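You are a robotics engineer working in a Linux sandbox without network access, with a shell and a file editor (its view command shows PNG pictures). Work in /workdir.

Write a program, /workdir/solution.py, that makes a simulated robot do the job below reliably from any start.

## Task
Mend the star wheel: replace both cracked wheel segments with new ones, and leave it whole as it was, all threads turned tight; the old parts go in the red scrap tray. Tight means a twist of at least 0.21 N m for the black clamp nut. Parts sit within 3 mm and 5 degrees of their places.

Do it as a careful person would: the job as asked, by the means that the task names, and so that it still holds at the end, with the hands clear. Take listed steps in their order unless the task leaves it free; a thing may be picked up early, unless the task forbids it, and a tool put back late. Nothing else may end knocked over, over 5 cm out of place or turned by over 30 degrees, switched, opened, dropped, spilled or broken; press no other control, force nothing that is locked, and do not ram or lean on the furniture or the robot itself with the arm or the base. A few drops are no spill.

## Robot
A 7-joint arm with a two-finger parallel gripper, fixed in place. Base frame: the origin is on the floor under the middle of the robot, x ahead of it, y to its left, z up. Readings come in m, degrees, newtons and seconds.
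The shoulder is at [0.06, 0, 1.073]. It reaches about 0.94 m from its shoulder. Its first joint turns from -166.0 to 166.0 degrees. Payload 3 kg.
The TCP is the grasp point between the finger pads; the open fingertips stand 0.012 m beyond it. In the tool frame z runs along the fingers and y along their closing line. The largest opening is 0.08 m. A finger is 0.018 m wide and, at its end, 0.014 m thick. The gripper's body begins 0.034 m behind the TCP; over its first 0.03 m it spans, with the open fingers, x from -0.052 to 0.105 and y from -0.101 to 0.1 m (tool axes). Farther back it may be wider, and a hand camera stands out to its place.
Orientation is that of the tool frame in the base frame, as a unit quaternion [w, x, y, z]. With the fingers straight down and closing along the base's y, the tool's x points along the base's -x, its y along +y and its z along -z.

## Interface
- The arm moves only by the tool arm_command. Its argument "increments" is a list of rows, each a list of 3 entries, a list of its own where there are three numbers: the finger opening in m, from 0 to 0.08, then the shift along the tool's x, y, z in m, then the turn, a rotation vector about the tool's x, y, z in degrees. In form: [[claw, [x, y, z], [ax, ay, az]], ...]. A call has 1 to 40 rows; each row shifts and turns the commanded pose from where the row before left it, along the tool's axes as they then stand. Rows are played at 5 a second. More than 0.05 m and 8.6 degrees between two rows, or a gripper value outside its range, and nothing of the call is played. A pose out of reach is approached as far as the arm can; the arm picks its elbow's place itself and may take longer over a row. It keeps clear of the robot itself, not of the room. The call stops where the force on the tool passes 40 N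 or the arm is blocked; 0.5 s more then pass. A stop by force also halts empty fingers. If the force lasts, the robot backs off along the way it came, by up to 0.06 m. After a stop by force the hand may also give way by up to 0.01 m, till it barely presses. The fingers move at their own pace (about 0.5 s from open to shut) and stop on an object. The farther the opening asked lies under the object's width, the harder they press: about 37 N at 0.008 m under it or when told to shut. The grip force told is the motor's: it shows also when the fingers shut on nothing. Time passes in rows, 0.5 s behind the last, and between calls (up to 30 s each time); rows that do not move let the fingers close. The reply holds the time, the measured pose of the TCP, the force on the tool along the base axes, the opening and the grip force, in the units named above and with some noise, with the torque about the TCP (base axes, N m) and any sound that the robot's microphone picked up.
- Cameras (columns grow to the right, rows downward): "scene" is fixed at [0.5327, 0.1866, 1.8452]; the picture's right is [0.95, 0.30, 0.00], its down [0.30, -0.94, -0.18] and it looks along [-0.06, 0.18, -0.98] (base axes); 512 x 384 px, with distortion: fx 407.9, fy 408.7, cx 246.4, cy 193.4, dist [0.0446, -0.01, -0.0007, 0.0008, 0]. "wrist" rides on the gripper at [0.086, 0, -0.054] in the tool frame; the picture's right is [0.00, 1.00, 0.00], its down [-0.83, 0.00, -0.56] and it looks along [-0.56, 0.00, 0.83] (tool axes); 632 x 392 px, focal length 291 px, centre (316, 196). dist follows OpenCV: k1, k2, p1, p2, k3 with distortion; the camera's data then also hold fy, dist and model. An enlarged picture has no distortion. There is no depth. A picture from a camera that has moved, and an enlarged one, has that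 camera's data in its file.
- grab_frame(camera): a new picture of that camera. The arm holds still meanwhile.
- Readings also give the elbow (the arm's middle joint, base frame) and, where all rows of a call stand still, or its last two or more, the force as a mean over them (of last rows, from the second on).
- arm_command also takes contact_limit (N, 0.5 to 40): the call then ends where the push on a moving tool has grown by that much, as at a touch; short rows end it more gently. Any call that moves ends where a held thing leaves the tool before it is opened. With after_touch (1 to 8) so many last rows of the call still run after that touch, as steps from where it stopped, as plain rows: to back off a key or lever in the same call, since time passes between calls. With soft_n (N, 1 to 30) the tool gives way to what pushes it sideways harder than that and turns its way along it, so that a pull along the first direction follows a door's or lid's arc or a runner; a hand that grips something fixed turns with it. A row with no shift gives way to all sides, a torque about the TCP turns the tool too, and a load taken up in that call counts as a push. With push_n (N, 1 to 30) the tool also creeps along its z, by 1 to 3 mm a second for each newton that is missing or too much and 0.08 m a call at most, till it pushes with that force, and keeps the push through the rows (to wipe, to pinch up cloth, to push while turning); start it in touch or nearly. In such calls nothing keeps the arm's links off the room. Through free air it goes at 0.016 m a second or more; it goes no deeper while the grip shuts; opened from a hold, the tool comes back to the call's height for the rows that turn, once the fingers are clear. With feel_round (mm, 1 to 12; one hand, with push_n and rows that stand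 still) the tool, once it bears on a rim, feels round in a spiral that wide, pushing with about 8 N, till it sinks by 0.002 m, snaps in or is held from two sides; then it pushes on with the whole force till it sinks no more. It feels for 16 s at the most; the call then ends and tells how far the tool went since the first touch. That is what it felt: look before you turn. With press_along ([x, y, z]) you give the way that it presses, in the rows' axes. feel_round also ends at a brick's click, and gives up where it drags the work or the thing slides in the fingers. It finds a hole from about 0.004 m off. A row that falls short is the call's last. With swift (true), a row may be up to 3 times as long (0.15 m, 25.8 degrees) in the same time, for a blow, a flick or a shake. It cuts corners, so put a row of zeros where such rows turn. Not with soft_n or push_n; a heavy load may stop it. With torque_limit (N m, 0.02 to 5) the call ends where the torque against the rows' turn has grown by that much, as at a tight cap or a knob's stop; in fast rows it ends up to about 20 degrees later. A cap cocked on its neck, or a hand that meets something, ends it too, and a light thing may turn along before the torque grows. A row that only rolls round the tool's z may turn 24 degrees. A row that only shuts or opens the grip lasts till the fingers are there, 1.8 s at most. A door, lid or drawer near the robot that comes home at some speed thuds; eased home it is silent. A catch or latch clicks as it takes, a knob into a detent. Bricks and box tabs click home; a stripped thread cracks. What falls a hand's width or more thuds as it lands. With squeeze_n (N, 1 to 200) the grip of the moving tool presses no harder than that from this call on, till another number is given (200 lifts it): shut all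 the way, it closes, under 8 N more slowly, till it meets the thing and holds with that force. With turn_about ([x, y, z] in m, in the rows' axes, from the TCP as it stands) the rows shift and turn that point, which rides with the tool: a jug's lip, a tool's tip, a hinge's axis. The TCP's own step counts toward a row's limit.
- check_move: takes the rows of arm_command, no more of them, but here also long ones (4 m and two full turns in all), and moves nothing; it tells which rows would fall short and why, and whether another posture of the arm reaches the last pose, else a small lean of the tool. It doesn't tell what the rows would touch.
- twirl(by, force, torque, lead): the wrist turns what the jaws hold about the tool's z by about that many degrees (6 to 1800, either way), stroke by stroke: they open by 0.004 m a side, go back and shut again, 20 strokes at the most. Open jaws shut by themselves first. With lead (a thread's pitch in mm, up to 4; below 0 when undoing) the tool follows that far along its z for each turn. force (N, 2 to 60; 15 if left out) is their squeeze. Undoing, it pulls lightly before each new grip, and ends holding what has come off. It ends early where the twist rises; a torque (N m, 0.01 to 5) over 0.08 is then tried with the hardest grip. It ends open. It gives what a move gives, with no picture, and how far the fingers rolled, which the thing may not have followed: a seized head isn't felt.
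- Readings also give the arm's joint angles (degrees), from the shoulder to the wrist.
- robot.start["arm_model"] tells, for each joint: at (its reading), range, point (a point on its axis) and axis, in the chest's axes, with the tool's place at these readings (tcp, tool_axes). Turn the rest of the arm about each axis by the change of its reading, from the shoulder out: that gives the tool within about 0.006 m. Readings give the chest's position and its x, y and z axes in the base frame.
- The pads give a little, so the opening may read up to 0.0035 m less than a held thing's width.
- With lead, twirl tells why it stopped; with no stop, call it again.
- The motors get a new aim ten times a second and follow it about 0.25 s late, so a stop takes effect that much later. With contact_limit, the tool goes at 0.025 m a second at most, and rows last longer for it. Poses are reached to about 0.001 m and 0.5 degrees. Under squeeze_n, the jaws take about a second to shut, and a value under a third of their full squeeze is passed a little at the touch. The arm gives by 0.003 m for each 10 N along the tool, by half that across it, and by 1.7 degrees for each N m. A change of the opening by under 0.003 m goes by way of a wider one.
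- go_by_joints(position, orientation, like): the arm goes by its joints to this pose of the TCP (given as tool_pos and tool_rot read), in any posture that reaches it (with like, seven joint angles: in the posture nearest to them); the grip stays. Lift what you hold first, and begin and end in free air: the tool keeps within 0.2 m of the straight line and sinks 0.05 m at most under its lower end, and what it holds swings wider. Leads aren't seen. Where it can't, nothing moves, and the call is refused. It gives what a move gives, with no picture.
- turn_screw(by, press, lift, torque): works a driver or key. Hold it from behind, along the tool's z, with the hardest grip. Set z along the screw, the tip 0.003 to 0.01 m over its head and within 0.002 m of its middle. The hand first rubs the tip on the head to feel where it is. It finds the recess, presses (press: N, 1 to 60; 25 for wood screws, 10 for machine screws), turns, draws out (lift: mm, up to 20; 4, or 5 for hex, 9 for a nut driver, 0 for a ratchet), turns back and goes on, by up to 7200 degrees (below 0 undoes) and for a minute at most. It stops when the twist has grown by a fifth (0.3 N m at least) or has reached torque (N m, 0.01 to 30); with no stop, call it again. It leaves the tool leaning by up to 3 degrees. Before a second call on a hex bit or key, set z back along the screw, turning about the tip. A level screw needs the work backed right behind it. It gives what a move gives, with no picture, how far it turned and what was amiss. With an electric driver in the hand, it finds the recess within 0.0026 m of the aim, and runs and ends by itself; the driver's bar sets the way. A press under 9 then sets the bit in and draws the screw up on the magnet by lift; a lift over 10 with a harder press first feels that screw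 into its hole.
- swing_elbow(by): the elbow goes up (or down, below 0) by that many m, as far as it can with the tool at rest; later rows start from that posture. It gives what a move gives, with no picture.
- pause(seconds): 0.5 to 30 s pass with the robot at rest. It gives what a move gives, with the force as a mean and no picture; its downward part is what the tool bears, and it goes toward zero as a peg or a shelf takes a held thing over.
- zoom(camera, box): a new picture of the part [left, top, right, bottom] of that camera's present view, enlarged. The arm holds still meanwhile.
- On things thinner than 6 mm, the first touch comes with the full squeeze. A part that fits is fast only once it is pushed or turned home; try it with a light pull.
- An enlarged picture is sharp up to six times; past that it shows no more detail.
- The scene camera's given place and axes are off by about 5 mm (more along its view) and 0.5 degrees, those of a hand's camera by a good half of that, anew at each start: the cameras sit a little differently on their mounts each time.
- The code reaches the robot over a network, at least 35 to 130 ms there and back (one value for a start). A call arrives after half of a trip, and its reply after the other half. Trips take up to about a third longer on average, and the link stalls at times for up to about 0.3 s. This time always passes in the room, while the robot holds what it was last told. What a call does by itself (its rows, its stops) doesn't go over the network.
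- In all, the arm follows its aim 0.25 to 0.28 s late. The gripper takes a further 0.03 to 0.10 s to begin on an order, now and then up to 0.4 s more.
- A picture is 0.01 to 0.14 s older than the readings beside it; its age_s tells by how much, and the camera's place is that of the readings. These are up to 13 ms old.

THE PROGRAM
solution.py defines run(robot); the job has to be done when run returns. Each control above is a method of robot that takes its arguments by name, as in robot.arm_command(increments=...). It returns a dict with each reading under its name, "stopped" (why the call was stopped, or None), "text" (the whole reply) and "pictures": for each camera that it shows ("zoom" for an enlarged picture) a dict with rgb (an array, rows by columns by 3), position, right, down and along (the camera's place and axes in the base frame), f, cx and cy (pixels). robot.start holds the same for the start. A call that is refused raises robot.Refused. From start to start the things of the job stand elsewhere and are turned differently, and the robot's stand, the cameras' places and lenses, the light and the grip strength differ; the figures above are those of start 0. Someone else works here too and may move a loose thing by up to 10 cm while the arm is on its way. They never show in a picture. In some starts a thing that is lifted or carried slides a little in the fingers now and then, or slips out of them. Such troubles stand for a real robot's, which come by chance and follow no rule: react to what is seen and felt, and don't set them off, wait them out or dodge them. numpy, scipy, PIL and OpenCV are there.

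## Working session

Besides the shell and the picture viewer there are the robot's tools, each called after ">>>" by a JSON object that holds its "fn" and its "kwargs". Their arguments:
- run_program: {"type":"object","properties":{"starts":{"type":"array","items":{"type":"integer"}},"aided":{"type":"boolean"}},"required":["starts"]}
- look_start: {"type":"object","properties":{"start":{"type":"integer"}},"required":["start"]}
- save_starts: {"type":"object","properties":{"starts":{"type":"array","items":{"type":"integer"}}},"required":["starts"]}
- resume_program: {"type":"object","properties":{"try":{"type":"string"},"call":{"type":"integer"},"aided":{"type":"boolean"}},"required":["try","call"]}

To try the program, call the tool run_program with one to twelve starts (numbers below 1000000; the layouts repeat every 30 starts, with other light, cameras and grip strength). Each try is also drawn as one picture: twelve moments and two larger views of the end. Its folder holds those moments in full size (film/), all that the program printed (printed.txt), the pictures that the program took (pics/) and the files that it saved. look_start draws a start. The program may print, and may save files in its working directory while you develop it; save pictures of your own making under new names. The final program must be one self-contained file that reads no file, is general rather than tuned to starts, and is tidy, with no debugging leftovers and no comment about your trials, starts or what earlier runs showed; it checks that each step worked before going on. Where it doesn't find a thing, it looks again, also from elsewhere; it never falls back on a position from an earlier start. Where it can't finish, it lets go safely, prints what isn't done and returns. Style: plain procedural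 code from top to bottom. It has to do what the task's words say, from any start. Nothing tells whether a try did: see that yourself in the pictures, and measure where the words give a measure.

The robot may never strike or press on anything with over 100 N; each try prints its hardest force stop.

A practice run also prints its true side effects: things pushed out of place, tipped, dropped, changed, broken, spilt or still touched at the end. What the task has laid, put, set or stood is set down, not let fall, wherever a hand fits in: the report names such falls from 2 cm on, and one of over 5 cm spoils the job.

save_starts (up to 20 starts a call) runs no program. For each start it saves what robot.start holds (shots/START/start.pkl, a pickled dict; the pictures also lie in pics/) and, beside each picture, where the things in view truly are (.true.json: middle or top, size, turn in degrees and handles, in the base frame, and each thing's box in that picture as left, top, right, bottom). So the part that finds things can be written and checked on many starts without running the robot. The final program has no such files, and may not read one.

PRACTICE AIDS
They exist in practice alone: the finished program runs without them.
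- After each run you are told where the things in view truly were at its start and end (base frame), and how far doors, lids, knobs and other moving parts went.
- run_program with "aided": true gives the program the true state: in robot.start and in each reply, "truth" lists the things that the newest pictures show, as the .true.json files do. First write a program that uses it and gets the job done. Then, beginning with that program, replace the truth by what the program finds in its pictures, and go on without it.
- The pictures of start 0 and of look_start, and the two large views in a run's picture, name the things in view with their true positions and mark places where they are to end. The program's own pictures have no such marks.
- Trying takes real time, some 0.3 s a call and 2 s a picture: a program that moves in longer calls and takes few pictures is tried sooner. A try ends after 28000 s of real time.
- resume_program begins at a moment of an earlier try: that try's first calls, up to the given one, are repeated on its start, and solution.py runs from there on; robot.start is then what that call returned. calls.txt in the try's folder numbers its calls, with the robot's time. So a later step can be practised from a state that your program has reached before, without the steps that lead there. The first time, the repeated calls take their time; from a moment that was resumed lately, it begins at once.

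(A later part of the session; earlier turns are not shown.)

```bash
cd /workdir && cat src/d_survey.py
```

```text
# ---------------------------------------------------------------- finding the work

def spot_wheel(views):
    """The rough place of the blue ring with its grey middle, or None."""
    cells = grid(0.65, 0.95, 0.006) + [0.4, 0, 0]
    radius = norm(grid(0.17, 0.17, 0.006), axis=-1)
    ring, around = abs(radius - 0.093) < 0.012, (radius < 0.072) | (abs(radius - 0.146) < 0.012)
    best, place = 0.3, None
    for height in np.arange(0.6, 1.0, 0.01):
        scores = [match(votes([view], is_blue, cells + [0, 0, height]), ring, around) for view in views]
        score = np.maximum(scores, 0).sum(0)
        if score.max() > best:
            best, place = score.max(), cells[np.unravel_index(score.argmax(), score.shape)] + [0, 0, height]
    return None if place is None else shift(*place - [0, 0, SEGMENT_THICKNESS])


def ring_points(wheel, radii, angles, height):
    radii, angles = np.meshgrid(radii, np.radians(angles))
    return apply(wheel, np.stack([radii * np.cos(angles), radii * np.sin(angles), 0 * radii + height], -1))


def approach_wheel():
    """Bring the hand over the wheel, looking from other places if it is hidden."""
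    start = arm.aim
    for swing in (0, 30, -30, 60, -60):
        if swing:
            move(shift(*SHOULDER) @ turn("z", swing) @ shift(*-SHOULDER) @ start)
        wheel = spot_wheel([look("scene"), look()])
        if wheel is None:
            continue
        move(shift(*wheel[:2, 3], start[2, 3]) @ turn("z", azimuth(wheel)) @ shift(-0.1) @ DOWN)
        views = [look("scene"), look()]
        wheel = spot_wheel(views)
        if wheel is None:
            continue
        angles = np.arange(360)
        teeth = votes(views[1:], is_blue, ring_points(wheel, [0.12], angles, SEGMENT_THICKNESS))[:, 0]
        wheel = wheel @ turn("z", np.degrees(np.angle(-teeth @ np.exp(12j * np.radians(angles)))) / 12)

        def moved(numbers):
            return wheel @ twist([*numbers[:3], 0, 0, numbers[3]])

        numbers, share, count = fit_outline(
            "wheel", views[1:], lambda numbers, view: inv(eye(view)) @ moved(numbers),
            [0.01, 0.01, 0.02, 0.1], (12, 8, 5, 3))
        if is_sure("wheel", share, count):
            return moved(numbers)
    raise RuntimeError("the wheel was not found")


def measure_wheel():
    """Look at the wheel from all sides; that fixes both it and the hand camera's mount."""
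    wheel = approach_wheel()
    over = shift(*wheel[:3, 3]) @ turn("z", azimuth(wheel))
    views = []
    for yaw, roll, height in ((-85, 0, 0.15), (0, 25, 0.15), (0, -25, 0.15), (0, 0, 0.24),
                              (90, 0, 0.15), (175, 0, 0.15)):
        goal = over @ turn("z", yaw) @ turn("x", roll) @ shift(-0.02, 0, height) @ DOWN
        if play([(0.08, pose) for pose in line(arm.aim, goal) + [goal] * 2]):
            views.append(look())

    def to_camera(numbers, view):
        return inv(eye(view) @ twist(numbers[4:])) @ wheel @ twist([*numbers[:3], 0, 0, numbers[3]])

    numbers, share, _ = fit_outline("wheel", views, to_camera,
                                    [0.01] * 3 + [0.05] + [0.004] * 3 + [0.006] * 3, (16, 10, 6, 3, 2))
    if len(views) < 4 or share < 0.6:
        raise RuntimeError("the wheel could not be measured")
    arm.mount = arm.mount @ twist(numbers[4:])
    wheel = wheel @ twist([*numbers[:3], 0, 0, numbers[3]])

    def seam_darkness(yaw):
        points = ring_points(wheel, np.arange(0.085, 0.125, 0.002), yaw + 45 + np.array(SLOT_ANGLES), SEGMENT_THICKNESS)
        return sum(np.nanmean(sample(cv2.morphologyEx(view.rgb[..., 2], cv2.MORPH_BLACKHAT, np.ones((7, 7))),
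                                     project(view, points), np.nan)) for view in views)

    def nut_darkness(yaw):
        return votes(views, is_black, ring_points(wheel, [0.036, 0.052], yaw + np.array(STUD_ANGLES), 0.04)).mean()

    seams = max((0, 30, 60), key=seam_darkness)
    world.wheel = wheel @ turn("z", max(seams + np.array(SLOT_ANGLES), key=nut_darkness))
    return views


def slot_pose(angle):
    return world.wheel @ turn("z", angle)


def plate_seat():
    return raised(world.wheel, SEGMENT_THICKNESS)


def nut_seat(angle):
    return world.wheel @ turn("z", angle) @ shift(STUD_CIRCLE, 0, SEGMENT_THICKNESS + PLATE_THICKNESS)


def is_cracked(views, pose):
    """Whether the segment at this pose bears the red dot of a cracked one."""
    points = ring_points(pose, np.arange(0.085, 0.128, 0.002), np.arange(-40, 41), SEGMENT_THICKNESS)
    return (votes(views, is_red, points[segment_face(apply(inv(pose), points)[..., :2]) < -0.002]) > 0.3).sum() > 12


def find_leaflet(views):
    """The pose of the lower edge of the pale sheet that leans back behind the wheel."""
    slope = np.array([LEAFLET_DEPTH, 0, LEAFLET_HEIGHT]) / np.hypot(LEAFLET_DEPTH, LEAFLET_HEIGHT)
    foot = [(y, 0.0, 0, 1) for y in np.linspace(-0.2, 0.2, 21)]
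    sides = [(side * LEAFLET_WIDTH / 2, up, -side, 0) for side in (-1, 1) for up in np.linspace(0.02, 0.2, 7)]
    y, up, inward_y, inward_up = np.array(foot + sides).T
    border = np.outer(y, [0, 1, 0]) + np.outer(up, slope)
    inward = np.outer(inward_y, [0, 1, 0]) + np.outer(inward_up, slope)
    warmths = [cv2.dilate(cv2.GaussianBlur((view.rgb[..., 0] + 10) / (view.rgb[..., 2] + 10), (0, 0), 1.5), None)
               for view in views]
    masks = [uncovered(view, [thing for thing in world.things if thing.kind != "leaflet"]) for view in views]

    def scores(poses, width):
        total = 0
        for view, warmth, free in zip(views, warmths, masks):
            inner, outer = (project(view, np.array([apply(pose, border + side * width * inward) for pose in poses]))
                            for side in (1, -1))
            step = np.clip(sample(warmth, inner) - sample(warmth, outer), -0.08, 0.08)
            total = total + (step * sample(free, inner) * sample(free, outer)).mean(1)
        return total

    pose = world.wheel @ shift(0.25, 0, BENCH)
    for spread, yaws, width in ((grid(0.18, 0.3, 0.012), range(-24, 25, 4), 0.012),
                                (grid(0.02, 0.02, 0.004), range(-5, 6), 0.005)):
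        turns = [turn("z", yaw) for yaw in yaws]
        poses = [pose @ shift(*offset) @ swing for offset in spread.reshape(-1, 3) for swing in turns]
        marks = scores(poses, width)
        pose = poses[marks.argmax()]
    dbg("leaflet", marks.max())
    return pose if marks.max() > 0.03 else None


# Places over the bench to look from: away from the robot, to the left, and the camera's heading.
VIEWPOINTS = [(-0.13, 0.3, 0), (-0.13, 0, 0), (-0.13, -0.3, 0), (0.08, 0, 90), (0.1, 0.25, -90),
              (0, 0.3, 90), (0.08, 0, -90), (0.05, 0.3, 180), (0.05, 0, 180), (0, -0.3, -90),
              (0.05, -0.3, 180), (-0.13, 0.5, 0), (-0.1, -0.2, 90), (-0.1, 0.2, -90)]


def viewpoints():
    hands = [world.wheel @ shift(x, y, BENCH + 0.33) @ turn("z", yaw) @ DOWN for x, y, yaw in VIEWPOINTS]
    return [hand for hand in hands if in_reach(hand)]


def look_from(hand):
    travel(hand)
    return look()


def survey_bench():
    """Find the leaflet, the tray and the two new segments."""
    views, leaflet, spares = [], None, []
    for hand in viewpoints():
        views.append(look_from(hand))
        if len(views) < 3:
            continue
        if leaflet is None:
            leaflet = find_leaflet(views)
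            if leaflet is not None:
                add_thing("leaflet", leaflet)
        if world.tray is None:
            for pose in detect("tray", views, world.things)[:1]:
                world.tray = add_thing("tray", pose)
        spares = [pose for pose in detect("segment", views, world.things) if not is_cracked(views, pose)]
        if leaflet is not None and world.tray and len(spares) >= 2:
            break
    if not world.tray or len(spares) < 2:
        raise RuntimeError("the tray and two new segments were not all found")
    return [add_thing("segment", pose, name="new segment") for pose in spares[:2]]


def look_round(spot):
    """Views of a spot from as many sides as the hand can get to."""
    over = shift(*spot[:2], bench_height()) @ turn("z", azimuth(shift(*spot)))
    hands = [over @ turn("z", yaw) @ shift(-0.03, 0, 0.22) @ DOWN for yaw in (-85, -20, 45, 110, 175)]
    if yaw_and_lean(arm.aim)[0] > azimuth(over) + 45:
        hands.reverse()
    return [look_from(hand) for hand in hands if route(arm.aim, hand)]


def locate(thing, spot):
    """Look all round a spot for the thing, flat on the bench or askew, and note how it lies."""
    kind, views = thing.kind, look_round(spot)
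    if len(views) < 2:
        return False
    flat = [pose for pose in detect(kind, views, others(thing)) if norm((middle(kind, pose) - spot)[:2]) < 0.16]
    if kind == "tray":
        thing.pose = (flat + [thing.pose])[0]
        return bool(flat)
    poses = np.array(flat + [search_pose(thing, views, spot)])
    marks = silhouette_marks(kind, views, poses, 0.0015) * is_vacant(thing, poses)
    dbg("locate", thing.name, len(views), marks, middle(kind, poses[-1]), poses[-1][:3, 2])
    marks[:-1] += 0.1
    marks[-1] *= marks[-1] > 0.5
    if marks.max() < 0.4:
        return False
    thing.pose, thing.place = poses[marks.argmax()], "bench" if marks.argmax() < len(flat) else "askew"
    upside_down = thing.pose @ shift(z=NUT_HEIGHT) @ turn("x", 180)
    if kind == "nut" and thing.place == "bench" and shows_boss(views, upside_down) > 0:
        thing.pose, thing.place = upside_down, "askew"
    return True


def likely_spots(thing):
    """Where the thing last was; then where its shape, and at last its colour, shows on the bench."""
    last, views = middle(thing.kind, thing.pose), []
    yield last
    for hand in sorted(viewpoints(), key=lambda hand: norm((hand @ shift(-0.05))[:2, 3] - last[:2])):
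        views.append(look_from(hand))
        for pose in detect(thing.kind, views[-3:], others(thing))[:1]:
            yield middle(thing.kind, pose)
    for pose in candidates(thing.kind, views, bench_height(), others(thing))[:4]:
        yield middle(thing.kind, pose)


def find_again(thing):
    print(f"Looking for the {thing.name}.")
    if not any(locate(thing, spot) for spot in likely_spots(thing)):
        raise RuntimeError(f"the {thing.name} was not found again")


def shows_at(part, views, pose):
    """Whether the views show the part at this pose on the wheel."""
    cover = [thing for thing in others(part) if thing.place in ("wheel", "askew") and part.kind == "segment"]
    found, support = refine(part.kind, views, pose, cover)
    return bool(support) and is_in_place(part.kind, found, pose)


def is_in_place(kind, found, pose):
    off, turned = gap(found @ MIDDLES[kind], pose @ MIDDLES[kind])
    return off < 0.0028 and (turned < 2 or kind != "segment")


def loose_segments():
    """The segments that should lie on their pins but don't show there."""
    views = look_round(world.wheel[:3, 3])
    return [thing for thing in world.things
            if thing.kind == "segment" and thing.place == "wheel" and not shows_at(thing, views, thing.pose)]


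def confirm(thing):
    """Look from here whether the thing lies where it should, and note its exact pose."""
    pose, support = refine(thing.kind, [look()], thing.pose, others(thing))
    if support:
        thing.pose = pose
    return bool(support)
```

```bash
cd /workdir && cat src/e_handling.py; cat dev/harness.py dev/drops.py; ls runs | tail -30
```

```text
# ---------------------------------------------------------------- picking up and setting down

HOVER = 0.075


def list_grasps(holds, spins, plain_spins):
    """Hand poses in a part's frame, the best first; only plain ones are fit for assembly."""
    grasps = []
    for tilt in (0, 10, -10, 20, -20, 30, 40):
        height = 0.003 + 0.012 * np.cos(np.radians(tilt)) + 0.009 * abs(np.sin(np.radians(tilt)))
        for pose, width, slack, rank in holds:
            for spin in spins:
                grasps.append(SimpleNamespace(
                    pose=pose @ turn("z", spin) @ shift(z=height) @ DOWN @ turn("y", tilt), width=width,
                    leeway=0.006, opening=width + slack + 0.0001 * abs(tilt), rank=rank + abs(tilt) / 5,
                    plain=rank < 2 and not tilt and spin in plain_spins))
    return sorted(grasps, key=lambda grasp: grasp.rank)


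ACROSS = shift(0.0816) @ turn("z", 90)
GRASPS = {
    "segment": list_grasps(
        [(turn("z", angle) @ ACROSS, 0.050, 0.008, abs(angle) / 30) for angle in (0, 30, -30)]
        + [(turn("z", angle) @ shift(0.120), 0.0315, 0.010, 4) for angle in (15, -15)]
        + [(turn("z", side * 45) @ shift(0.120, -side * 0.008), 0.0155, 0.012, 5) for side in (1, -1)],
        (0, 180), (0, 180)),
    "plate": list_grasps([(shift(z=0.030), 0.018, 0.020, 0)], range(0, 360, 30), STUD_ANGLES),
    "nut": list_grasps([(shift(z=0.003), 0.029, 0.014, 0)], range(0, 360, 30), range(360)),
}


def leaning_grasps(nut):
    """Grasps on a nut however it lies, first those that close across its axis and point along it."""
    axis = nut.pose[:3, 2]
    spot = shift(*(nut.pose @ shift(z=0.0125))[:3, 3] + [0, 0, 0.007])
    spot = at_height(spot, max(spot[2, 3], lowest("nut", nut.pose) + 0.018))
    headings = np.degrees(np.arctan2(axis[1], axis[0])) + np.arange(0, 360, 15)
    hands = [raised(spot, rise) @ turn("z", heading) @ DOWN @ turn("y", lean)
             for rise in (0, 0.004 * max(axis[2], 0)) for heading in headings for lean in range(-25, 46, 5)]
    hands.sort(key=lambda hand: (round(2.5 * abs(hand[:3, 1] @ axis)), round(hand[:3, 2] @ axis, 2)))
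    return [SimpleNamespace(pose=inv(nut.pose) @ hand, width=0.027, leeway=0.01, opening=0.043, plain=False)
            for hand in hands]


def backed(hand, by):
    return hand @ shift(z=-by)


def can_reach(part, pose, grasp):
    """Whether the open hand can come down to this grasp with the part at this pose."""
    hand = pose @ grasp.pose
    hands = [backed(hand, by) for by in (0, 0.02, 0.045, HOVER)] + [raised(backed(hand, HOVER), 0.05)]
    return (all(map(in_reach, hands))
            and hand_room(hands, grasp.opening, others(part), [make_thing(part.kind, pose)]) > 0)


def way_out(part, grasp):
    """The least sideways shift after which the part can be lifted straight up, or None."""
    things = others(part)
    hand = raised(part.pose @ grasp.pose, 0.004)

    def load_room(hands):
        return distance(load_points(part.kind, inv(grasp.pose), hands), things).min()

    def is_clear(hands, room):
        return all(map(in_reach, hands)) and load_room(hands) > room and hand_room(hands, grasp.width, things) > 0

    over = [thing for thing in things
            if thing.place == "askew" and middle(thing.kind, thing.pose)[2] > middle(part.kind, part.pose)[2]]
    if distance(load_points(part.kind, inv(grasp.pose), [raised(hand, by) for by in (0.004, 0.01)]), over).min() < -0.002:
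        return None
    room = min(0.003, load_room([hand]) - 0.001)
    on_top = middle(part.kind, part.pose)[2] > world.wheel[2, 3] - 0.01
    if on_top or is_clear([raised(hand, by) for by in np.arange(0, 0.13, 0.015)], room):
        return shift()
    headings = range(0, 360, 15)
    for length in np.arange(0.01, 0.16, 0.01):
        steps = {heading: shift(*(turn("z", heading) @ shift(length))[:3, 3]) for heading in headings}
        headings = [heading for heading in headings if is_clear([steps[heading] @ hand], room)]
        for heading in headings:
            if is_clear([raised(steps[heading] @ hand, by) for by in np.arange(0.05, 0.13, 0.015)], 0.007):
                return steps[heading]
    return None


def choose_grasp(part, wanted, shunned):
    """A wanted grasp if one is free, else any that gets the part out; with its way out. Or None."""
    grasps = sorted(wanted, key=lambda grasp: (grasp.rank, wrist_turn(part.pose @ grasp.pose))) + GRASPS[part.kind]
    if part.kind == "nut":
        grasps = (grasps if part.pose[2, 2] > 0.9 else []) + leaning_grasps(part)
    for grasp in grasps:
        if all(gap(grasp.pose, bad.pose)[1] > 15 for bad in shunned) and can_reach(part, part.pose, grasp):
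            aside = way_out(part, grasp)
            if aside is not None:
                return grasp, aside
    return None


def make_way(part, wanted):
    """Set aside the loose part that keeps the hand from this one."""
    spot, everything = middle(part.kind, part.pose), world.things
    movable = [thing for thing in others(part) if thing.kind in GRASPS
               and (thing.place in ("bench", "askew") or thing.place == "wheel" and thing.kind == part.kind == "segment")]
    for blocker in sorted(movable, key=lambda thing: norm(middle(thing.kind, thing.pose) - spot))[:4]:
        world.things = others(blocker)
        is_in_the_way = choose_grasp(part, wanted, []) is not None
        world.things = everything
        if is_in_the_way:
            print(f"The {blocker.name} is in the way of the {part.name}.")
            return bring(blocker, lambda thing: park(thing, away_from=spot))
    raise RuntimeError(f"the hand can't get at the {part.name}")


def take_hold(part, grasp):
    """Note the part as held. One taken up askew has to be set down and gripped anew."""
    if part.place == "askew":
        grasp = SimpleNamespace(**{**vars(grasp), "plain": False})
    part.grasp, part.in_hand, arm.held = grasp, inv(grasp.pose), part


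def let_go(part, pose, place):
    part.pose, part.place, arm.held = pose, place, None
    grip(part.grasp.opening)
    move(backed(arm.aim, 0.025), step=0.008)
    move(backed(arm.aim, HOVER - 0.025))


def lift(hand, aside):
    """Lift the part that was gripped at this pose, by way of a sideways shift. False if it catches."""
    if move(raised(hand, 0.004), step=0.002, contact_limit=15) and norm(aside[:3, 3]):
        move(aside @ arm.aim, step=0.005, contact_limit=8)
    if is_holding() and not move(raised(arm.aim, 0.035), step=0.005, contact_limit=15) and is_holding():
        move(at_height(arm.aim, hand[2, 3]), step=0.005)
        return False
    return True


def pick_up(part, wanted):
    """Take the part in hand, by a wanted grasp where there is room for one."""
    shunned, is_known = [], False
    for _ in range(12):
        if stud_under(part) is not None:
            return unscrew(part, stud_under(part))
        choice = choose_grasp(part, wanted, shunned)
        if choice is None:
            if not shunned:
                make_way(part, wanted)
            shunned = []
            continue
        grasp, aside = choice
        dbg("grasp", part.name, part.place, grasp.pose[:3, 3], grasp.pose[:3, 2], aside[:2, 3], part.pose[:3, 3])
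        grip(grasp.opening)
        planned = part.pose
        travel(backed(planned @ grasp.pose, HOVER))
        if not (part.place == "askew" or confirm(part) or is_known):
            find_again(part)
            is_known = norm(middle(part.kind, part.pose) - middle(part.kind, planned)) < 0.003
            continue
        is_known = False
        if gap(planned @ grasp.pose, part.pose @ grasp.pose)[0] > 0.004:
            continue
        hand = part.pose @ grasp.pose
        move(backed(hand, 0.03))
        settle(backed(hand, 0.03))
        if move(hand, step=0.005, contact_limit=5):
            grip(0.0)
            take_hold(part, grasp)
            if is_holding() and lift(hand, aside):
                return
            arm.held = None
            grip(grasp.opening)
        elif part.place != "wheel":
            shunned.append(grasp)
        move(backed(arm.aim, HOVER), step=0.02)
        if part.place == "askew":
            find_again(part)
    raise RuntimeError(f"the {part.name} could not be gripped")


def carry_over(part, pose, height):
    """Carry the held part to this height over a pose and look how it sits. False if it is lost."""
    if travel(raised(pose @ inv(part.in_hand), height)):
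        check_in_hand(part)
    return is_holding()


def set_down(part, pose, place):
    """Lower the held part until it rests at this pose, and let go."""
    hand = pose @ inv(part.in_hand)
    steps = line(arm.aim, raised(hand, 0.04)) + line(raised(hand, 0.04), raised(hand, 0.008), 0.005)
    steps += line(raised(hand, 0.008), raised(hand, -0.008), 0.002)
    touched = not play([(0.0, step) for step in steps], contact_limit=4)
    if touched and is_holding() and tool()[2, 3] - hand[2, 3] < 0.008:
        let_go(part, pose, place)
        return True
    move(raised(hand, 0.07), step=0.02)
    return False


def parking_poses(part):
    """Free places on the bench, the best first: roomy, well off wheel, leaflet and edge, yet near."""
    size = {"nut": 0.015, "plate": 0.08, "segment": 0.05}[part.kind]
    cells = grid(0.21, 0.54, 0.015).reshape(-1, 3) + [0, 0, BENCH]
    points = apply(world.wheel, cells)
    away = norm(cells[:, :2], axis=1)
    room = np.min([distance(points + [0, 0, 0.01], others(part)), away - 0.135,
                   tray_face(apply(inv(world.tray.pose), points)[:, :2])], axis=0) - size
    to_edge = cells[:, 0] - BENCH_EDGE - size
    to_leaflet = distance(points, [thing for thing in world.things if thing.kind == "leaflet"]) - size
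    merit = (np.minimum(room, 0.03 + size / 2) + 0.4 * np.minimum(to_edge, 0.09)
             + 0.8 * np.minimum(away, 0.255) + 0.3 * np.minimum(to_leaflet, 0.12)
             - 0.1 * away - 0.3 * np.maximum(norm(points[:, :2] - SHOULDER[:2], axis=1), 0.7))
    if part.kind == "nut":
        merit -= 0.04 * (cells[:, 1] > 0)
    for index in np.argsort(-merit):
        if room[index] > 0.015 and to_edge[index] > 0.02:
            poses = [world.wheel @ shift(*cells[index]) @ turn("z", yaw) @ inv(MIDDLES[part.kind])
                     for yaw in range(0, 360, 30)]
            yield from sorted(poses, key=lambda pose: wrist_turn(pose @ part.grasp.pose))


def release_pose(part, pose):
    """The pose on the bench as near to this one as the hand can lean; a nut then topples on."""
    hand = pose @ part.grasp.pose
    heading, lean = np.degrees(np.arctan2([-hand[0, 1], hand[2, 0]], [hand[1, 1], -hand[2, 2]]))
    pose = shift(*hand[:3, 3]) @ turn("z", heading) @ DOWN @ turn("y", np.clip(lean, -25, 45)) @ inv(part.grasp.pose)
    return raised(pose, bench_height() - lowest(part.kind, pose))


def is_parking_place(part, pose, wanted):
    return (can_reach(part, release_pose(part, pose), part.grasp)
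            and any(can_reach(part, pose, grasp) for grasp in wanted)
            and distance(body_points(part.kind, pose), others(part)).min() > 0.015)


def park(part, wanted=None, away_from=None):
    """Set the held part on the bench, where one of the wanted grasps can take it up again."""
    wanted = wanted or [grasp for grasp in GRASPS[part.kind] if grasp.plain]
    refused = []
    for pose in parking_poses(part):
        spot = middle(part.kind, pose)
        if any(norm(spot - bad) < 0.06 for bad in refused) or away_from is not None and norm(spot - away_from) < 0.25:
            continue
        if not is_parking_place(part, pose, wanted):
            continue
        if not carry_over(part, release_pose(part, pose), 0.07):
            return False
        if set_down(part, release_pose(part, pose), "bench"):
            part.pose = pose
            if not (part.grasp.plain and confirm(part)):
                find_again(part)
            return True
        refused.append(spot)
        if len(refused) > 3 or not is_holding():
            return False
    raise RuntimeError(f"there is no free place for the {part.name}")


def recover(part):
    """Go and find a part that has left the fingers, and any segment that it has knocked off."""
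    print(f"The {part.name} slipped out.")
    arm.held = None
    part.pose, part.place = laid_flat(part.kind, part.pose, bench_height()), "askew"
    move(backed(arm.aim, 0.06), step=0.02)
    grip(0.08)
    found = locate(part, middle(part.kind, part.pose))
    if not found:
        world.things = others(part)
    for segment in [] if part.kind == "nut" else loose_segments():
        if locate(segment, middle("segment", segment.pose)) and not found:
            bring(segment, park)
    if not found:
        world.things.append(part)
        find_again(part)


def bring(part, deliver, wanted=None, prepare=None):
    """Pick a part up and deliver it. Take a new grip or find it again as often as needed.

    Whenever the part lies on the bench, prepare() gets its place ready first.
    """
    wanted = wanted or [grasp for grasp in GRASPS[part.kind] if grasp.plain]
    for _ in range(12):
        if prepare and not arm.held and part.place == "bench":
            prepare()
        if not arm.held:
            pick_up(part, wanted)
        if is_holding() and any(part.grasp is grasp for grasp in wanted) and deliver(part):
            return
        if is_holding():
            park(part, wanted)
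        if arm.held and not is_holding():
            recover(part)
    raise RuntimeError(f"the {part.name} could not be brought to its place")




# ======== development harness ========
import pickle as _pk, time as _time, os as _os, traceback as _tb
_LOG=open('log.txt','w'); _REC=[]; _print=print
_KEYS=('clock','tool_pos','tool_rot','contact_force','ft_torque','width','grip_force','joint angles','elbow','chest position','chest axes')
def print(*a,**k):
    _print(*a,**k); _print('##',*a,file=_LOG,flush=True)
def dbg(*a):
    _print('#',*a,file=_LOG,flush=True)
np.set_printoptions(precision=4,suppress=True,linewidth=200)
class _Robot:
    def __init__(s,robot,replay):
        s.r=robot; s.Refused=robot.Refused; s.replay=replay; s.start=replay[0][2] if replay else robot.start; _REC.append(('start',{},s.start))
    def __getattr__(s,name):
        def call(**kw):
            n=len(_REC)
            if n<len(s.replay):
                assert s.replay[n][0]==name,(n,name,s.replay[n][0]); r=s.replay[n][2]
            else: r=getattr(s.r,name)(**kw)
            r=dict(r); r['pictures']=dict(r.get('pictures') or {}); _REC.append((name,kw,r))
            who='/'.join(f.name for f in _tb.extract_stack()[:-1] if f.name not in ('<module>','run','_run','play','call','_run_code','_run_module_as_main','run_path','_run_module_code'))
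            opt={k:v for k,v in kw.items() if k!='increments'}
            if 'tool_pos' in r:
                extra=[l[:110] for l in r['text'].split('\n') if not l.split(':')[0] in _KEYS and not l.startswith('joints allow') and not l.startswith('mean force')]
                _print(n,who,len(kw.get('increments',[])),opt or '','t',r['clock'],r['tool_pos'],'F',r['contact_force'],'T',r['ft_torque'][2],'w',r['width'],round(r['grip_force']),extra or '',file=_LOG,flush=True)
            else: _print(n,who,name,opt,r['text'][:80].replace('\n',' ') if name=='check_move' else '',file=_LOG,flush=True)
            return r
        return call
_run=run
def run(robot):
    replay=_pk.load(open(_REPLAY[0],'rb'))[:_REPLAY[1]+1] if _REPLAY else []
    try: _run(_Robot(robot,replay))
    finally: _pk.dump(_REC,open('rec.pkl','wb'))


# ======== injected drops (development only) ========
_play0, _take0 = play, take_hold
_D = {'rows': None, 'rng': None, 'n': 0, 'per': {}}
_P, _SEED, _KINDS, _MAX = 0.55, 1, ('nut', 'plate', 'segment'), 8
def take_hold(part, grasp):
    _take0(part, grasp)
    if _D['rng'] is None: _D['rng'] = np.random.default_rng(_SEED + int(world.wheel[0, 3] * 1e6))
    r = _D['rng']; k = _D['per'].get(id(part), 0)
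    _D['rows'] = int(r.integers(6, 36)) if r.random() < _P / (1 + 1.5 * k) and _D['n'] < _MAX and part.kind in _KINDS and part.place != 'askew' else None
def play(steps, **options):
    if arm.held and _D['rows'] is not None and is_holding():
        if len(steps) <= _D['rows']: _D['rows'] -= len(steps)
        elif 'contact_limit' in options and options['contact_limit'] < 15 and steps[-1][1][2, 3] < arm.aim[2, 3]: _D['rows'] = None
        else:
            k = _D['rows']; _D['rows'] = None; _D['n'] += 1; _D['per'][id(arm.held)] = _D['per'].get(id(arm.held), 0) + 1
            rest = (steps[k:] + [steps[-1]] * 2)[:2]
            print('DROP', arm.held.name, np.round(rest[0][1][:3, 3], 3))
            _play0(steps[:k] + [(arm.held.grasp.width + 0.012, p) for _, p in rest] + [(arm.held.grasp.width + 0.012, rest[-1][1])] * 2 + [(0.0, rest[-1][1])])
            arm.aim = tool(); return False
    return _play0(steps, **options)
024_start11
024_start21
024_start23
024_start9
025_start19
025_start25
025_start26
025_start9
026_start39
026_start48
026_start49
026_start55
026_start56
026_start59
027_start30
027_start31
027_start32
027_start33
027_start34
027_start35
027_start36
027_start37
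027_start38
027_start40
027_start41
027_start42
028_start31
029_start31
030_start31
031_start38
```

```bash
cd /workdir && cat dev/lg.py; python3 dev/lg.py 031_start38 640 660 220; cat runs/031_start38/printed.txt; python3 dev/lg.py 027_start38 440 500 200
```

```text
import sys,re
# lg.py RUN FROM TO : compact log
L=open(f'/workdir/runs/{sys.argv[1]}/log.txt').read().split('\n'); a,b=int(sys.argv[2]),int(sys.argv[3]); n=0
for l in L:
    m=re.match(r'(\d+) ',l)
    if m: n=int(m[1])
    if a<=n<=b:
        l=re.sub(r'^(\d+) \S*?mend/',r'\1 ',l).replace("'contact_limit'",'cl').replace("'torque_limit'",'tl').replace("{'camera': 'wrist'}",'').replace(', ',',')
        l=re.sub(r"\{'squeeze_n': \d+\}|'squeeze_n': \d+,",'',l).replace('the force on the tool changed by as much as was asked; the commanded pose now lies on the r','touch'); l=re.sub(r'^(\d+) (\S+)',lambda m:m[1]+' '+'/'.join(m[2].split('/')[-3:]),l)
        print(l[:int(sys.argv[4]) if len(sys.argv)>4 else 200])
640 inspect/turn_on 5  t 1242.1 [0.3849,0.2975,0.8438] F [0.7,1.9,0.3] T 0.19 w 0.0287 26 
641 inspect/turn_on 24 {tl: 0.55} t 1243.8 [0.385,0.2976,0.8437] F [0.3,-1.4,1.5] T -0.11 w 0.0286 32 ['stopped in row 4: the torque grew by the amount asked; the commanded pose is now the measured one']
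642 inspect/turn_on 5  t 1246.2 [0.3849,0.2975,0.8437] F [0.2,-0.4,0.1] T 0.08 w 0.029 24 
643 inspect/turn_on 24 {tl: 3} t 1251.5 [0.3854,0.2976,0.8436] F [0.1,-0.5,-0.2] T 0.1 w 0.029 33 
644 inspect/turn_on 7  t 1254.5 [0.3854,0.2976,0.8436] F [0.1,-1.5,0.5] T -0.2 w 0.029 25 
645 inspect/turn_on 24 {tl: 3} t 1259.9 [0.3856,0.2974,0.8436] F [-0.2,0.9,0.1] T 0.19 w 0.0291 32 
646 inspect/turn_on 7  t 1262.8 [0.3852,0.2976,0.8443] F [-0.6,-1.0,0.0] T -0.25 w 0.0291 25 
647 inspect/turn_on 24 {tl: 3} t 1268.2 [0.3854,0.2975,0.8441] F [-0.4,-2.3,0.3] T 0.19 w 0.0291 32 
## 120 [-13,(0.55,26,True,-26),(0.55,1,True,-29),(0.55,6,True,-34),(3,59,False,-35),(3,59,False,-36),(3,58,False,-37)]
648 inspect 5  t 1270.5 [0.3853,0.2977,0.8441] F [0.3,-0.1,0.3] T 0.04 w 0.0287 25 
649 inspect 5  t 1272.1 [0.385,0.2976,0.8442] F [0.0,1.7,0.8] T -0.18 w 0.0292 32 
650 inspect 6  t 1274.8 [0.3856,0.2975,0.8442] F [-0.5,0.5,-0.2] T 0.06 w 0.0286 24 
651 inspect 5  t 1276.3 [0.3858,0.2978,0.8442] F [4.3,0.4,0.3] T -0.18 w 0.0287 31 
652 inspect 6  t 1278.8 [0.3858,0.2981,0.8442] F [-1.3,-0.5,1.2] T -0.08 w 0.0292 25 ['stops so far: 1,the hardest at 40 N','stopped in row 6: the force on the tool passed its limit at 40 N (the readings are from after t
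653 inspect 1  t 1279.6 [0.3858,0.2981,0.8442] F [0.8,-0.2,-0.2] T 0.33 w 0.0291 32 ['stops so far: 1,the hardest at 40 N']
##    ! stops so far: 1,the hardest at 40 N
654 inspect 1  t 1280.4 [0.3858,0.2981,0.8442] F [2.8,2.1,-0.3] T 0.08 w 0.0291 32 ['stops so far: 1,the hardest at 40 N']
##    ! stops so far: 1,the hardest at 40 N
655 inspect 1  t 1281.1 [0.3858,0.298,0.8442] F [1.5,0.8,1.1] T 0.37 w 0.0291 32 ['stops so far: 1,the hardest at 40 N']
##    ! stops so far: 1,the hardest at 40 N
656 inspect 1  t 1281.9 [0.3858,0.298,0.8442] F [-0.5,-1.7,-0.3] T 0.09 w 0.0291 32 ['stops so far: 1,the hardest at 40 N']
##    ! stops so far: 1,the hardest at 40 N
657 inspect 1  t 1282.7 [0.3858,0.298,0.8441] F [1.3,0.6,-0.2] T 0.43 w 0.0291 32 ['stops so far: 1,the hardest at 40 N']
##    ! stops so far: 1,the hardest at 40 N
658 inspect 1  t 1283.5 [0.3858,0.298,0.8441] F [0.7,1.2,-0.1] T 0.41 w 0.0291 31 ['stops so far: 1,the hardest at 40 N']
##    ! stops so far: 1,the hardest at 40 N
659 inspect 1  t 1284.3 [0.3858,0.298,0.844] F [1.4,1.3,-0.3] T 0.51 w 0.0291 32 ['stops so far: 1,the hardest at 40 N']
##    ! stops so far: 1,the hardest at 40 N
660 inspect 1  t 1285.0 [0.3858,0.298,0.844] F [-0.7,-2.0,1.3] T 0.1 w 0.0291 32 ['stops so far: 1,the hardest at 40 N']
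##    ! stops so far: 1,the hardest at 40 N
240 [-22, (0.55, 29, True, -29), (0.55, 4, True, -33), (0.55, 4, True, -34), (3, 59, False, -39), (3, 59, False, -40), (3, 58, False, -41)]
[(9, -0.01), (5, 0.04), (1, 0.06), (-3, 0.06), (-7, 0.1), (-11, 0.17), (-15, 0.17), (-18, 0.22), (-22, 0.18), (-25, 0.26), (-28, 0.33), (-32, 0.48), (-35, 0.49), (-36, 0.29), (-37, 0.3), (-37, 0.31), (-37, 0.2), (-37, 0.26), (-37, 0.09), (-37, -0.03), (-37, 0.36), (-40, 0.4)]
120 [-13, (0.55, 26, True, -26), (0.55, 1, True, -29), (0.55, 6, True, -34), (3, 59, False, -35), (3, 59, False, -36), (3, 58, False, -37)]
   ! stops so far: 1, the hardest at 40 N
   ! stops so far: 1, the hardest at 40 N
   ! stops so far: 1, the hardest at 40 N
   ! stops so far: 1, the hardest at 40 N
   ! stops so far: 1, the hardest at 40 N
   ! stops so far: 1, the hardest at 40 N
   ! stops so far: 1, the hardest at 40 N
   ! stops so far: 1, the hardest at 40 N
   ! stops so far: 1, the hardest at 40 N
   ! stops so far: 1, the hardest at 40 N
   ! stops so far: 1, the hardest at 40 N
   ! stops so far: 1, the hardest at 40 N
   ! stops so far: 1, the hardest at 40 N
   ! stops so far: 1, the hardest at 40 N
   ! stops so far: 1, the hardest at 40 N
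   ! stops so far: 1, the hardest at 40 N
   ! stops so far: 1, the hardest at 40 N
   ! stops so far: 1, the hardest at 40 N
   ! stops so far: 1, the hardest at 40 N
   ! stops so far: 1, the hardest at 40 N
   ! stops so far: 1, the hardest at 40 N
   ! stops so far: 1, the hardest at 40 N
   ! stops so far: 1, the hardest at 40 N
   ! stops so far: 1, the hardest at 40 N
   ! stops so far: 1, the hardest at 40 N
   ! stops so far: 1, the hardest at 40 N
   ! stops so far: 1, the hardest at 40 N
   ! stops so far: 1, the hardest at 40 N
   ! stops so far: 1, the hardest at 40 N
   ! stops so far: 1, the hardest at 40 N
   ! stops so far: 1, the hardest at 40 N
   ! stops so far: 1, the hardest at 40 N
   ! stops so far: 1, the hardest at 40 N
   ! stops so far: 1, the hardest at 40 N
   ! stops so far: 1, the hardest at 40 N
   ! stops so far: 1, the hardest at 40 N
   ! stops so far: 1, the hardest at 40 N
   ! stops so far: 1, the hardest at 40 N
   ! stops so far: 1, the hardest at 40 N
   ! stops so far: 1, the hardest at 40 N
   ! stops so far: 1, the hardest at 40 N
   ! stops so far: 1, the hardest at 40 N
   ! stops so far: 1, the hardest at 40 N
   ! stops so far: 1, the hardest at 40 N
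[(-16, 0.21), (-20, 0.23), (-24, 0.42), (-27, 0.3), (-29, 0.25), (-30, 0.36), (-30, 0.24), (-30, 0.24), (-30, 0.09), (-30, -0.05), (-30, 0.21), (-32, 0.47), (-35, 0.55), (-35, 0.41), (-36, 0.21), (-36, 0.34), (-36, 0.21), (-36, 0.08), (-36, 0.03), (-36, 0.35), (-36, 0.44), (-37, 0.33)]
   ! stops so far: 1, the hardest at 40 N
   ! stops so far: 1, the hardest at 40 N
   ! stops so far: 1, the hardest at 40 N
   ! stops so far: 1, the hardest at 40 N
   ! stops so far: 1, the hardest at 40 N
   ! stops so far: 1, the hardest at 40 N
0 [-7, (0.55, 20, True, -20), (0.55, 21, True, -22), (0.55, 23, True, -23), (3, 58, False, -28), (3, 58, False, -29), (3, 59, False, -31)]
   ! stops so far: 1, the hardest at 40 N
   ! stops so far: 1, the hardest at 40 N
   ! stops so far: 1, the hardest at 40 N
   ! stops so far: 1, the hardest at 40 N
   ! stops so far: 1, the hardest at 40 N
   ! stops so far: 1, the hardest at 40 N
   ! stops so far: 1, the hardest at 40 N
   ! stops so far: 1, the hardest at 40 N
   ! stops so far: 1, the hardest at 40 N
   ! stops so far: 1, the hardest at 40 N
   ! stops so far: 1, the hardest at 40 N
   ! stops so far: 1, the hardest at 40 N
   ! stops so far: 1, the hardest at 40 N
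   ! stops so far: 1, the hardest at 40 N
   ! stops so far: 1, the hardest at 40 N
   ! stops so far: 1, the hardest at 40 N
   ! stops so far: 1, the hardest at 40 N
   ! stops so far: 1, the hardest at 40 N
   ! stops so far: 1, the hardest at 40 N
   ! stops so far: 1, the hardest at 40 N
   ! stops so far: 1, the hardest at 40 N
   ! stops so far: 1, the hardest at 40 N
   ! stops so far: 1, the hardest at 40 N
   ! stops so far: 1, the hardest at 40 N
   ! stops so far: 1, the hardest at 40 N
   ! stops so far: 1, the hardest at 40 N
   ! stops so far: 1, the hardest at 40 N
   ! stops so far: 1, the hardest at 40 N
   ! stops so far: 1, the hardest at 40 N
   ! stops so far: 1, the hardest at 40 N
   ! stops so far: 1, the hardest at 40 N
   ! stops so far: 1, the hardest at 40 N
   ! stops so far: 1, the hardest at 40 N
   ! stops so far: 1, the hardest at 40 N
   ! stops so far: 1, the hardest at 40 N
   ! stops so far: 1, the hardest at 40 N
   ! stops so far: 1, the hardest at 40 N
   ! stops so far: 1, the hardest at 40 N
   ! stops so far: 1, the hardest at 40 N
   ! stops so far: 1, the hardest at 40 N
   ! stops so far: 1, the hardest at 40 N
   ! stops so far: 1, the hardest at 40 N
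   ! stops so far: 1, the hardest at 40 N
   ! stops so far: 1, the hardest at 40 N
[(10, -0.04), (6, 0.09), (2, 0.06), (-2, 0.12), (-6, 0.13), (-10, 0.15), (-13, 0.27), (-17, 0.4), (-21, 0.3), (-24, 0.47), (-27, 0.51), (-30, 0.54), (-30, 0.29), (-30, 0.3), (-30, 0.29), (-30, 0.21), (-30, 0.05), (-30, -0.03), (-31, 0.36), (-31, 0.38), (-31, 0.32), (-31, 0.29)]
The wheel is mended, its nuts are tight and the cracked segments lie in the tray.
440 tighten/turn_on 8 {tl: 0.12} t 836.0 [0.3849,0.2983,0.8508] F [-0.3,0.8,0.4] T -0.03 w 0.0295 32 
441 tighten/turn_on 8  t 839.2 [0.385,0.2979,0.8509] F [-0.2,1.1,0.4] T -0.03 w 0.0286 25 
442 tighten/turn_on 8 {tl: 0.12} t 841.5 [0.3851,0.2981,0.8505] F [0.0,-0.4,0.3] T -0.01 w 0.0288 32 
443 tighten/turn_on 8  t 844.6 [0.385,0.2978,0.8507] F [0.9,0.7,-1.1] T -0.01 w 0.0288 25 
444 tighten/turn_on 8 {tl: 0.12} t 846.8 [0.3851,0.2981,0.8504] F [-0.1,0.3,-0.5] T -0.01 w 0.0287 32 
445 tighten/turn_on 8  t 849.8 [0.3847,0.2974,0.8501] F [0.2,1.0,0.0] T 0.01 w 0.0291 25 
446 tighten/turn_on 8 {tl: 0.12} t 851.9 [0.3852,0.2982,0.8498] F [-1.1,2.9,0.8] T 0.02 w 0.0291 31 
447 tighten/turn_on 8  t 854.9 [0.3847,0.2977,0.85] F [-0.2,0.9,-0.1] T -0.01 w 0.0292 25 
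448 tighten/turn_on 8 {tl: 0.12} t 857.1 [0.3851,0.2981,0.8499] F [-1.1,3.8,0.9] T 0.0 w 0.0291 31 
449 tighten/turn_on 8  t 860.2 [0.3854,0.2977,0.8495] F [-0.5,-0.8,0.0] T -0.01 w 0.0292 25 
450 tighten/turn_on 8 {tl: 0.12} t 862.4 [0.3852,0.2979,0.849] F [0.1,1.0,1.0] T -0.01 w 0.0288 31 
451 tighten/turn_on 8  t 865.6 [0.3856,0.2981,0.8493] F [0.9,-0.1,-0.4] T 0.02 w 0.0287 25 
452 tighten/turn_on 8 {tl: 0.12} t 867.7 [0.3854,0.2976,0.8489] F [0.5,-1.7,0.6] T -0.01 w 0.0286 31 
453 tighten/turn_on 8  t 870.7 [0.3849,0.2977,0.8491] F [0.2,-0.1,0.5] T -0.03 w 0.0292 25 
454 tighten/turn_on 8 {tl: 0.12} t 872.8 [0.3851,0.2982,0.8487] F [-1.3,2.6,0.0] T -0.06 w 0.0286 32 
455 tighten/turn_on 8  t 876.2 [0.385,0.2978,0.8491] F [0.1,0.7,0.0] T 0.0 w 0.0294 25 
456 tighten/turn_on 8 {tl: 0.12} t 878.5 [0.3852,0.2982,0.8488] F [1.9,0.2,0.5] T -0.03 w 0.029 32 
457 tighten/turn_on 8  t 881.8 [0.3848,0.2974,0.848] F [1.3,0.3,0.0] T 0.02 w 0.0293 24 
458 tighten/turn_on 8 {tl: 0.12} t 883.9 [0.385,0.2984,0.8475] F [0.9,4.8,-0.2] T 0.03 w 0.0292 32 
459 tighten/turn_on 8  t 887.1 [0.3847,0.2975,0.8478] F [-0.3,1.2,-0.2] T 0.02 w 0.0291 25 
460 tighten/turn_on 8 {tl: 0.12} t 889.2 [0.3849,0.2983,0.8475] F [-1.6,3.2,1.0] T -0.01 w 0.0291 31 
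461 tighten/turn_on 8  t 892.2 [0.385,0.2976,0.8476] F [-0.8,0.2,-0.5] T 0.02 w 0.0288 25 
462 tighten/turn_on 8 {tl: 0.12} t 894.4 [0.3851,0.298,0.8473] F [0.4,3.0,0.7] T 0.01 w 0.0287 32 
463 tighten/turn_on 8  t 897.5 [0.3849,0.2975,0.8475] F [-0.2,0.2,-0.5] T -0.03 w 0.0288 25 
464 tighten/turn_on 8 {tl: 0.12} t 899.7 [0.3851,0.298,0.8471] F [-1.5,4.0,-0.6] T -0.04 w 0.029 32 
465 tighten/turn_on 8  t 902.8 [0.3849,0.2975,0.8471] F [-3.0,-1.2,1.2] T 0.01 w 0.0291 25 
466 tighten/turn_on 8 {tl: 0.12} t 905.0 [0.3852,0.298,0.8467] F [-1.8,2.4,-0.6] T 0.05 w 0.029 32 
467 tighten/turn_on 8  t 908.0 [0.3854,0.2977,0.847] F [0.7,-0.4,0.5] T 0.06 w 0.0292 24 
468 tighten/turn_on 8 {tl: 0.12} t 910.1 [0.3854,0.2976,0.8467] F [-1.4,0.4,0.2] T 0.01 w 0.0291 32 
469 tighten/turn_on 8  t 913.1 [0.3848,0.2976,0.8465] F [-0.8,0.2,0.0] T 0.05 w 0.0293 25 
470 tighten/turn_on 8 {tl: 0.12} t 915.3 [0.3849,0.2981,0.8462] F [-0.7,3.2,-0.7] T -0.07 w 0.0289 31 
471 tighten/turn_on 8  t 918.4 [0.3848,0.2977,0.8462] F [0.6,-0.3,0.7] T -0.02 w 0.0288 26 
472 tighten/turn_on 8 {tl: 0.12} t 920.6 [0.385,0.2982,0.8458] F [-0.3,1.5,0.4] T -0.04 w 0.0287 32 
473 tighten/turn_on 8  t 923.6 [0.3848,0.2978,0.8458] F [-0.7,-0.5,-0.4] T -0.01 w 0.029 25 
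474 tighten/turn_on 8 {tl: 0.12} t 925.9 [0.385,0.2983,0.8455] F [-1.2,-1.1,0.5] T 0.03 w 0.0288 32 
475 tighten/turn_on 8  t 929.1 [0.385,0.2978,0.8453] F [-0.5,1.4,0.0] T 0.01 w 0.0295 26 
476 tighten/turn_on 8 {tl: 0.12} t 931.2 [0.3851,0.298,0.8452] F [-1.5,4.3,0.9] T -0.05 w 0.029 32 
477 tighten/turn_on 8  t 934.0 [0.3852,0.2979,0.8454] F [-0.2,-0.9,0.1] T 0.0 w 0.0293 24 
478 tighten/turn_on 8 {tl: 0.12} t 936.4 [0.3853,0.2979,0.8451] F [1.0,-0.4,-0.5] T -0.02 w 0.0293 31 
479 tighten/turn_on 8  t 939.5 [0.3852,0.2978,0.8452] F [-0.3,0.6,0.6] T 0.04 w 0.0288 25 
480 tighten/turn_on 8 {tl: 0.12} t 941.2 [0.3851,0.2979,0.8451] F [-2.3,-2.9,2.8] T 0.0 w 0.0288 31 ['stopped in row 6: the torque grew by the amount asked; the commanded pose is now the measured one'
481 tighten/turn_on 6  t 943.9 [0.3858,0.298,0.8438] F [0.2,-0.6,0.9] T -0.02 w 0.0289 25 
482 tighten/turn_on 24 {tl: 0.34} t 947.2 [0.3855,0.2978,0.8437] F [0.7,2.4,-0.5] T 0.03 w 0.0285 31 ['stopped in row 7: the torque grew by the amount asked; the commanded pose is now the measured one
483 tighten/turn_on 5  t 949.4 [0.3856,0.298,0.8438] F [0.8,2.6,0.3] T 0.11 w 0.0292 25 
484 tighten/turn_on 24 {tl: 0.34} t 950.3 [0.3857,0.2979,0.8438] F [1.5,2.5,-0.9] T -0.1 w 0.0291 32 ['stopped in row 2: the torque grew by the amount asked; the commanded pose is now the measured one
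485 tighten/grip 1  t 951.6 [0.3857,0.2979,0.8438] F [0.3,-0.2,0.3] T 0.02 w 0.0403 0 
486 tighten/move 3  t 952.9 [0.3856,0.2979,0.9038] F [0.3,0.1,-0.7] T -0.01 w 0.0403 0 
# turned 2189.586258939886
# grasp nut bench [0.    0.    0.018] [ 0.  0. -1.] [0. 0.] [0.4485 0.0323 0.74  ]
487 bring/pick_up/grip 1  t 954.2 [0.3857,0.2977,0.9038] F [0.6,-0.5,0.7] T -0.01 w 0.0434 0 
488 bring/pick_up/travel 23  t 959.7 [0.4504,0.0329,0.8332] F [0.7,-0.4,-0.3] T -0.01 w 0.0434 0 
489 pick_up/confirm/look grab_frame  
# refine nut 1.0 50 [-0.0004 -0.0004 -0.0007]
490 bring/pick_up/move 2  t 960.9 [0.4502,0.0329,0.7878] F [0.0,0.2,0.5] T -0.03 w 0.0434 0 
491 pick_up/settle/move 1  t 961.6 [0.4484,0.0315,0.7873] F [-0.6,-1.5,-0.5] T -0.02 w 0.0434 0 
492 bring/pick_up/move 6 {cl: 5} t 963.4 [0.4487,0.0311,0.7574] F [0.3,0.0,0.1] T 0.02 w 0.0434 0 
493 bring/pick_up/grip 1  t 964.9 [0.4488,0.0311,0.7573] F [-0.3,-0.2,0.3] T 0.02 w 0.0293 25 
494 pick_up/lift/move 2 {cl: 15} t 965.9 [0.4486,0.0311,0.762] F [0.4,0.4,0.2] T 0.02 w 0.0292 31 
495 pick_up/lift/move 7 {cl: 15} t 967.9 [0.4483,0.0315,0.7969] F [-0.4,-0.6,0.3] T 0.03 w 0.0292 32 
496 start_thread/carry_over/travel 23  t 973.1 [0.4393,0.2428,0.9024] F [0.0,1.0,-0.4] T -0.02 w 0.0292 32 
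497 carry_over/check_in_hand/look grab_frame  
# in hand nut 1.0 37 [-0.8836 -0.4751 -0.9857] [-0.0195  0.4935  0.0001]
498 <lambda>/start_thread/move 5  t 974.7 [0.4401,0.2422,0.8596] F [0.6,-0.3,0.0] T -0.02 w 0.0292 31 
499 start_thread/settle/move 1  t 975.5 [0.4396,0.2424,0.8585] F [0.0,0.6,-0.6] T -0.02 w 0.0292 32 
500 <lambda>/start_thread/move 13 {cl: 4} t 977.8 [0.4395,0.2439,0.8518] F [-0.7,-0.9,-1.3] T -0.03 w 0.0293 32 ['stopped in row 9: toucho']
# touch 0.0012739622619261093
```

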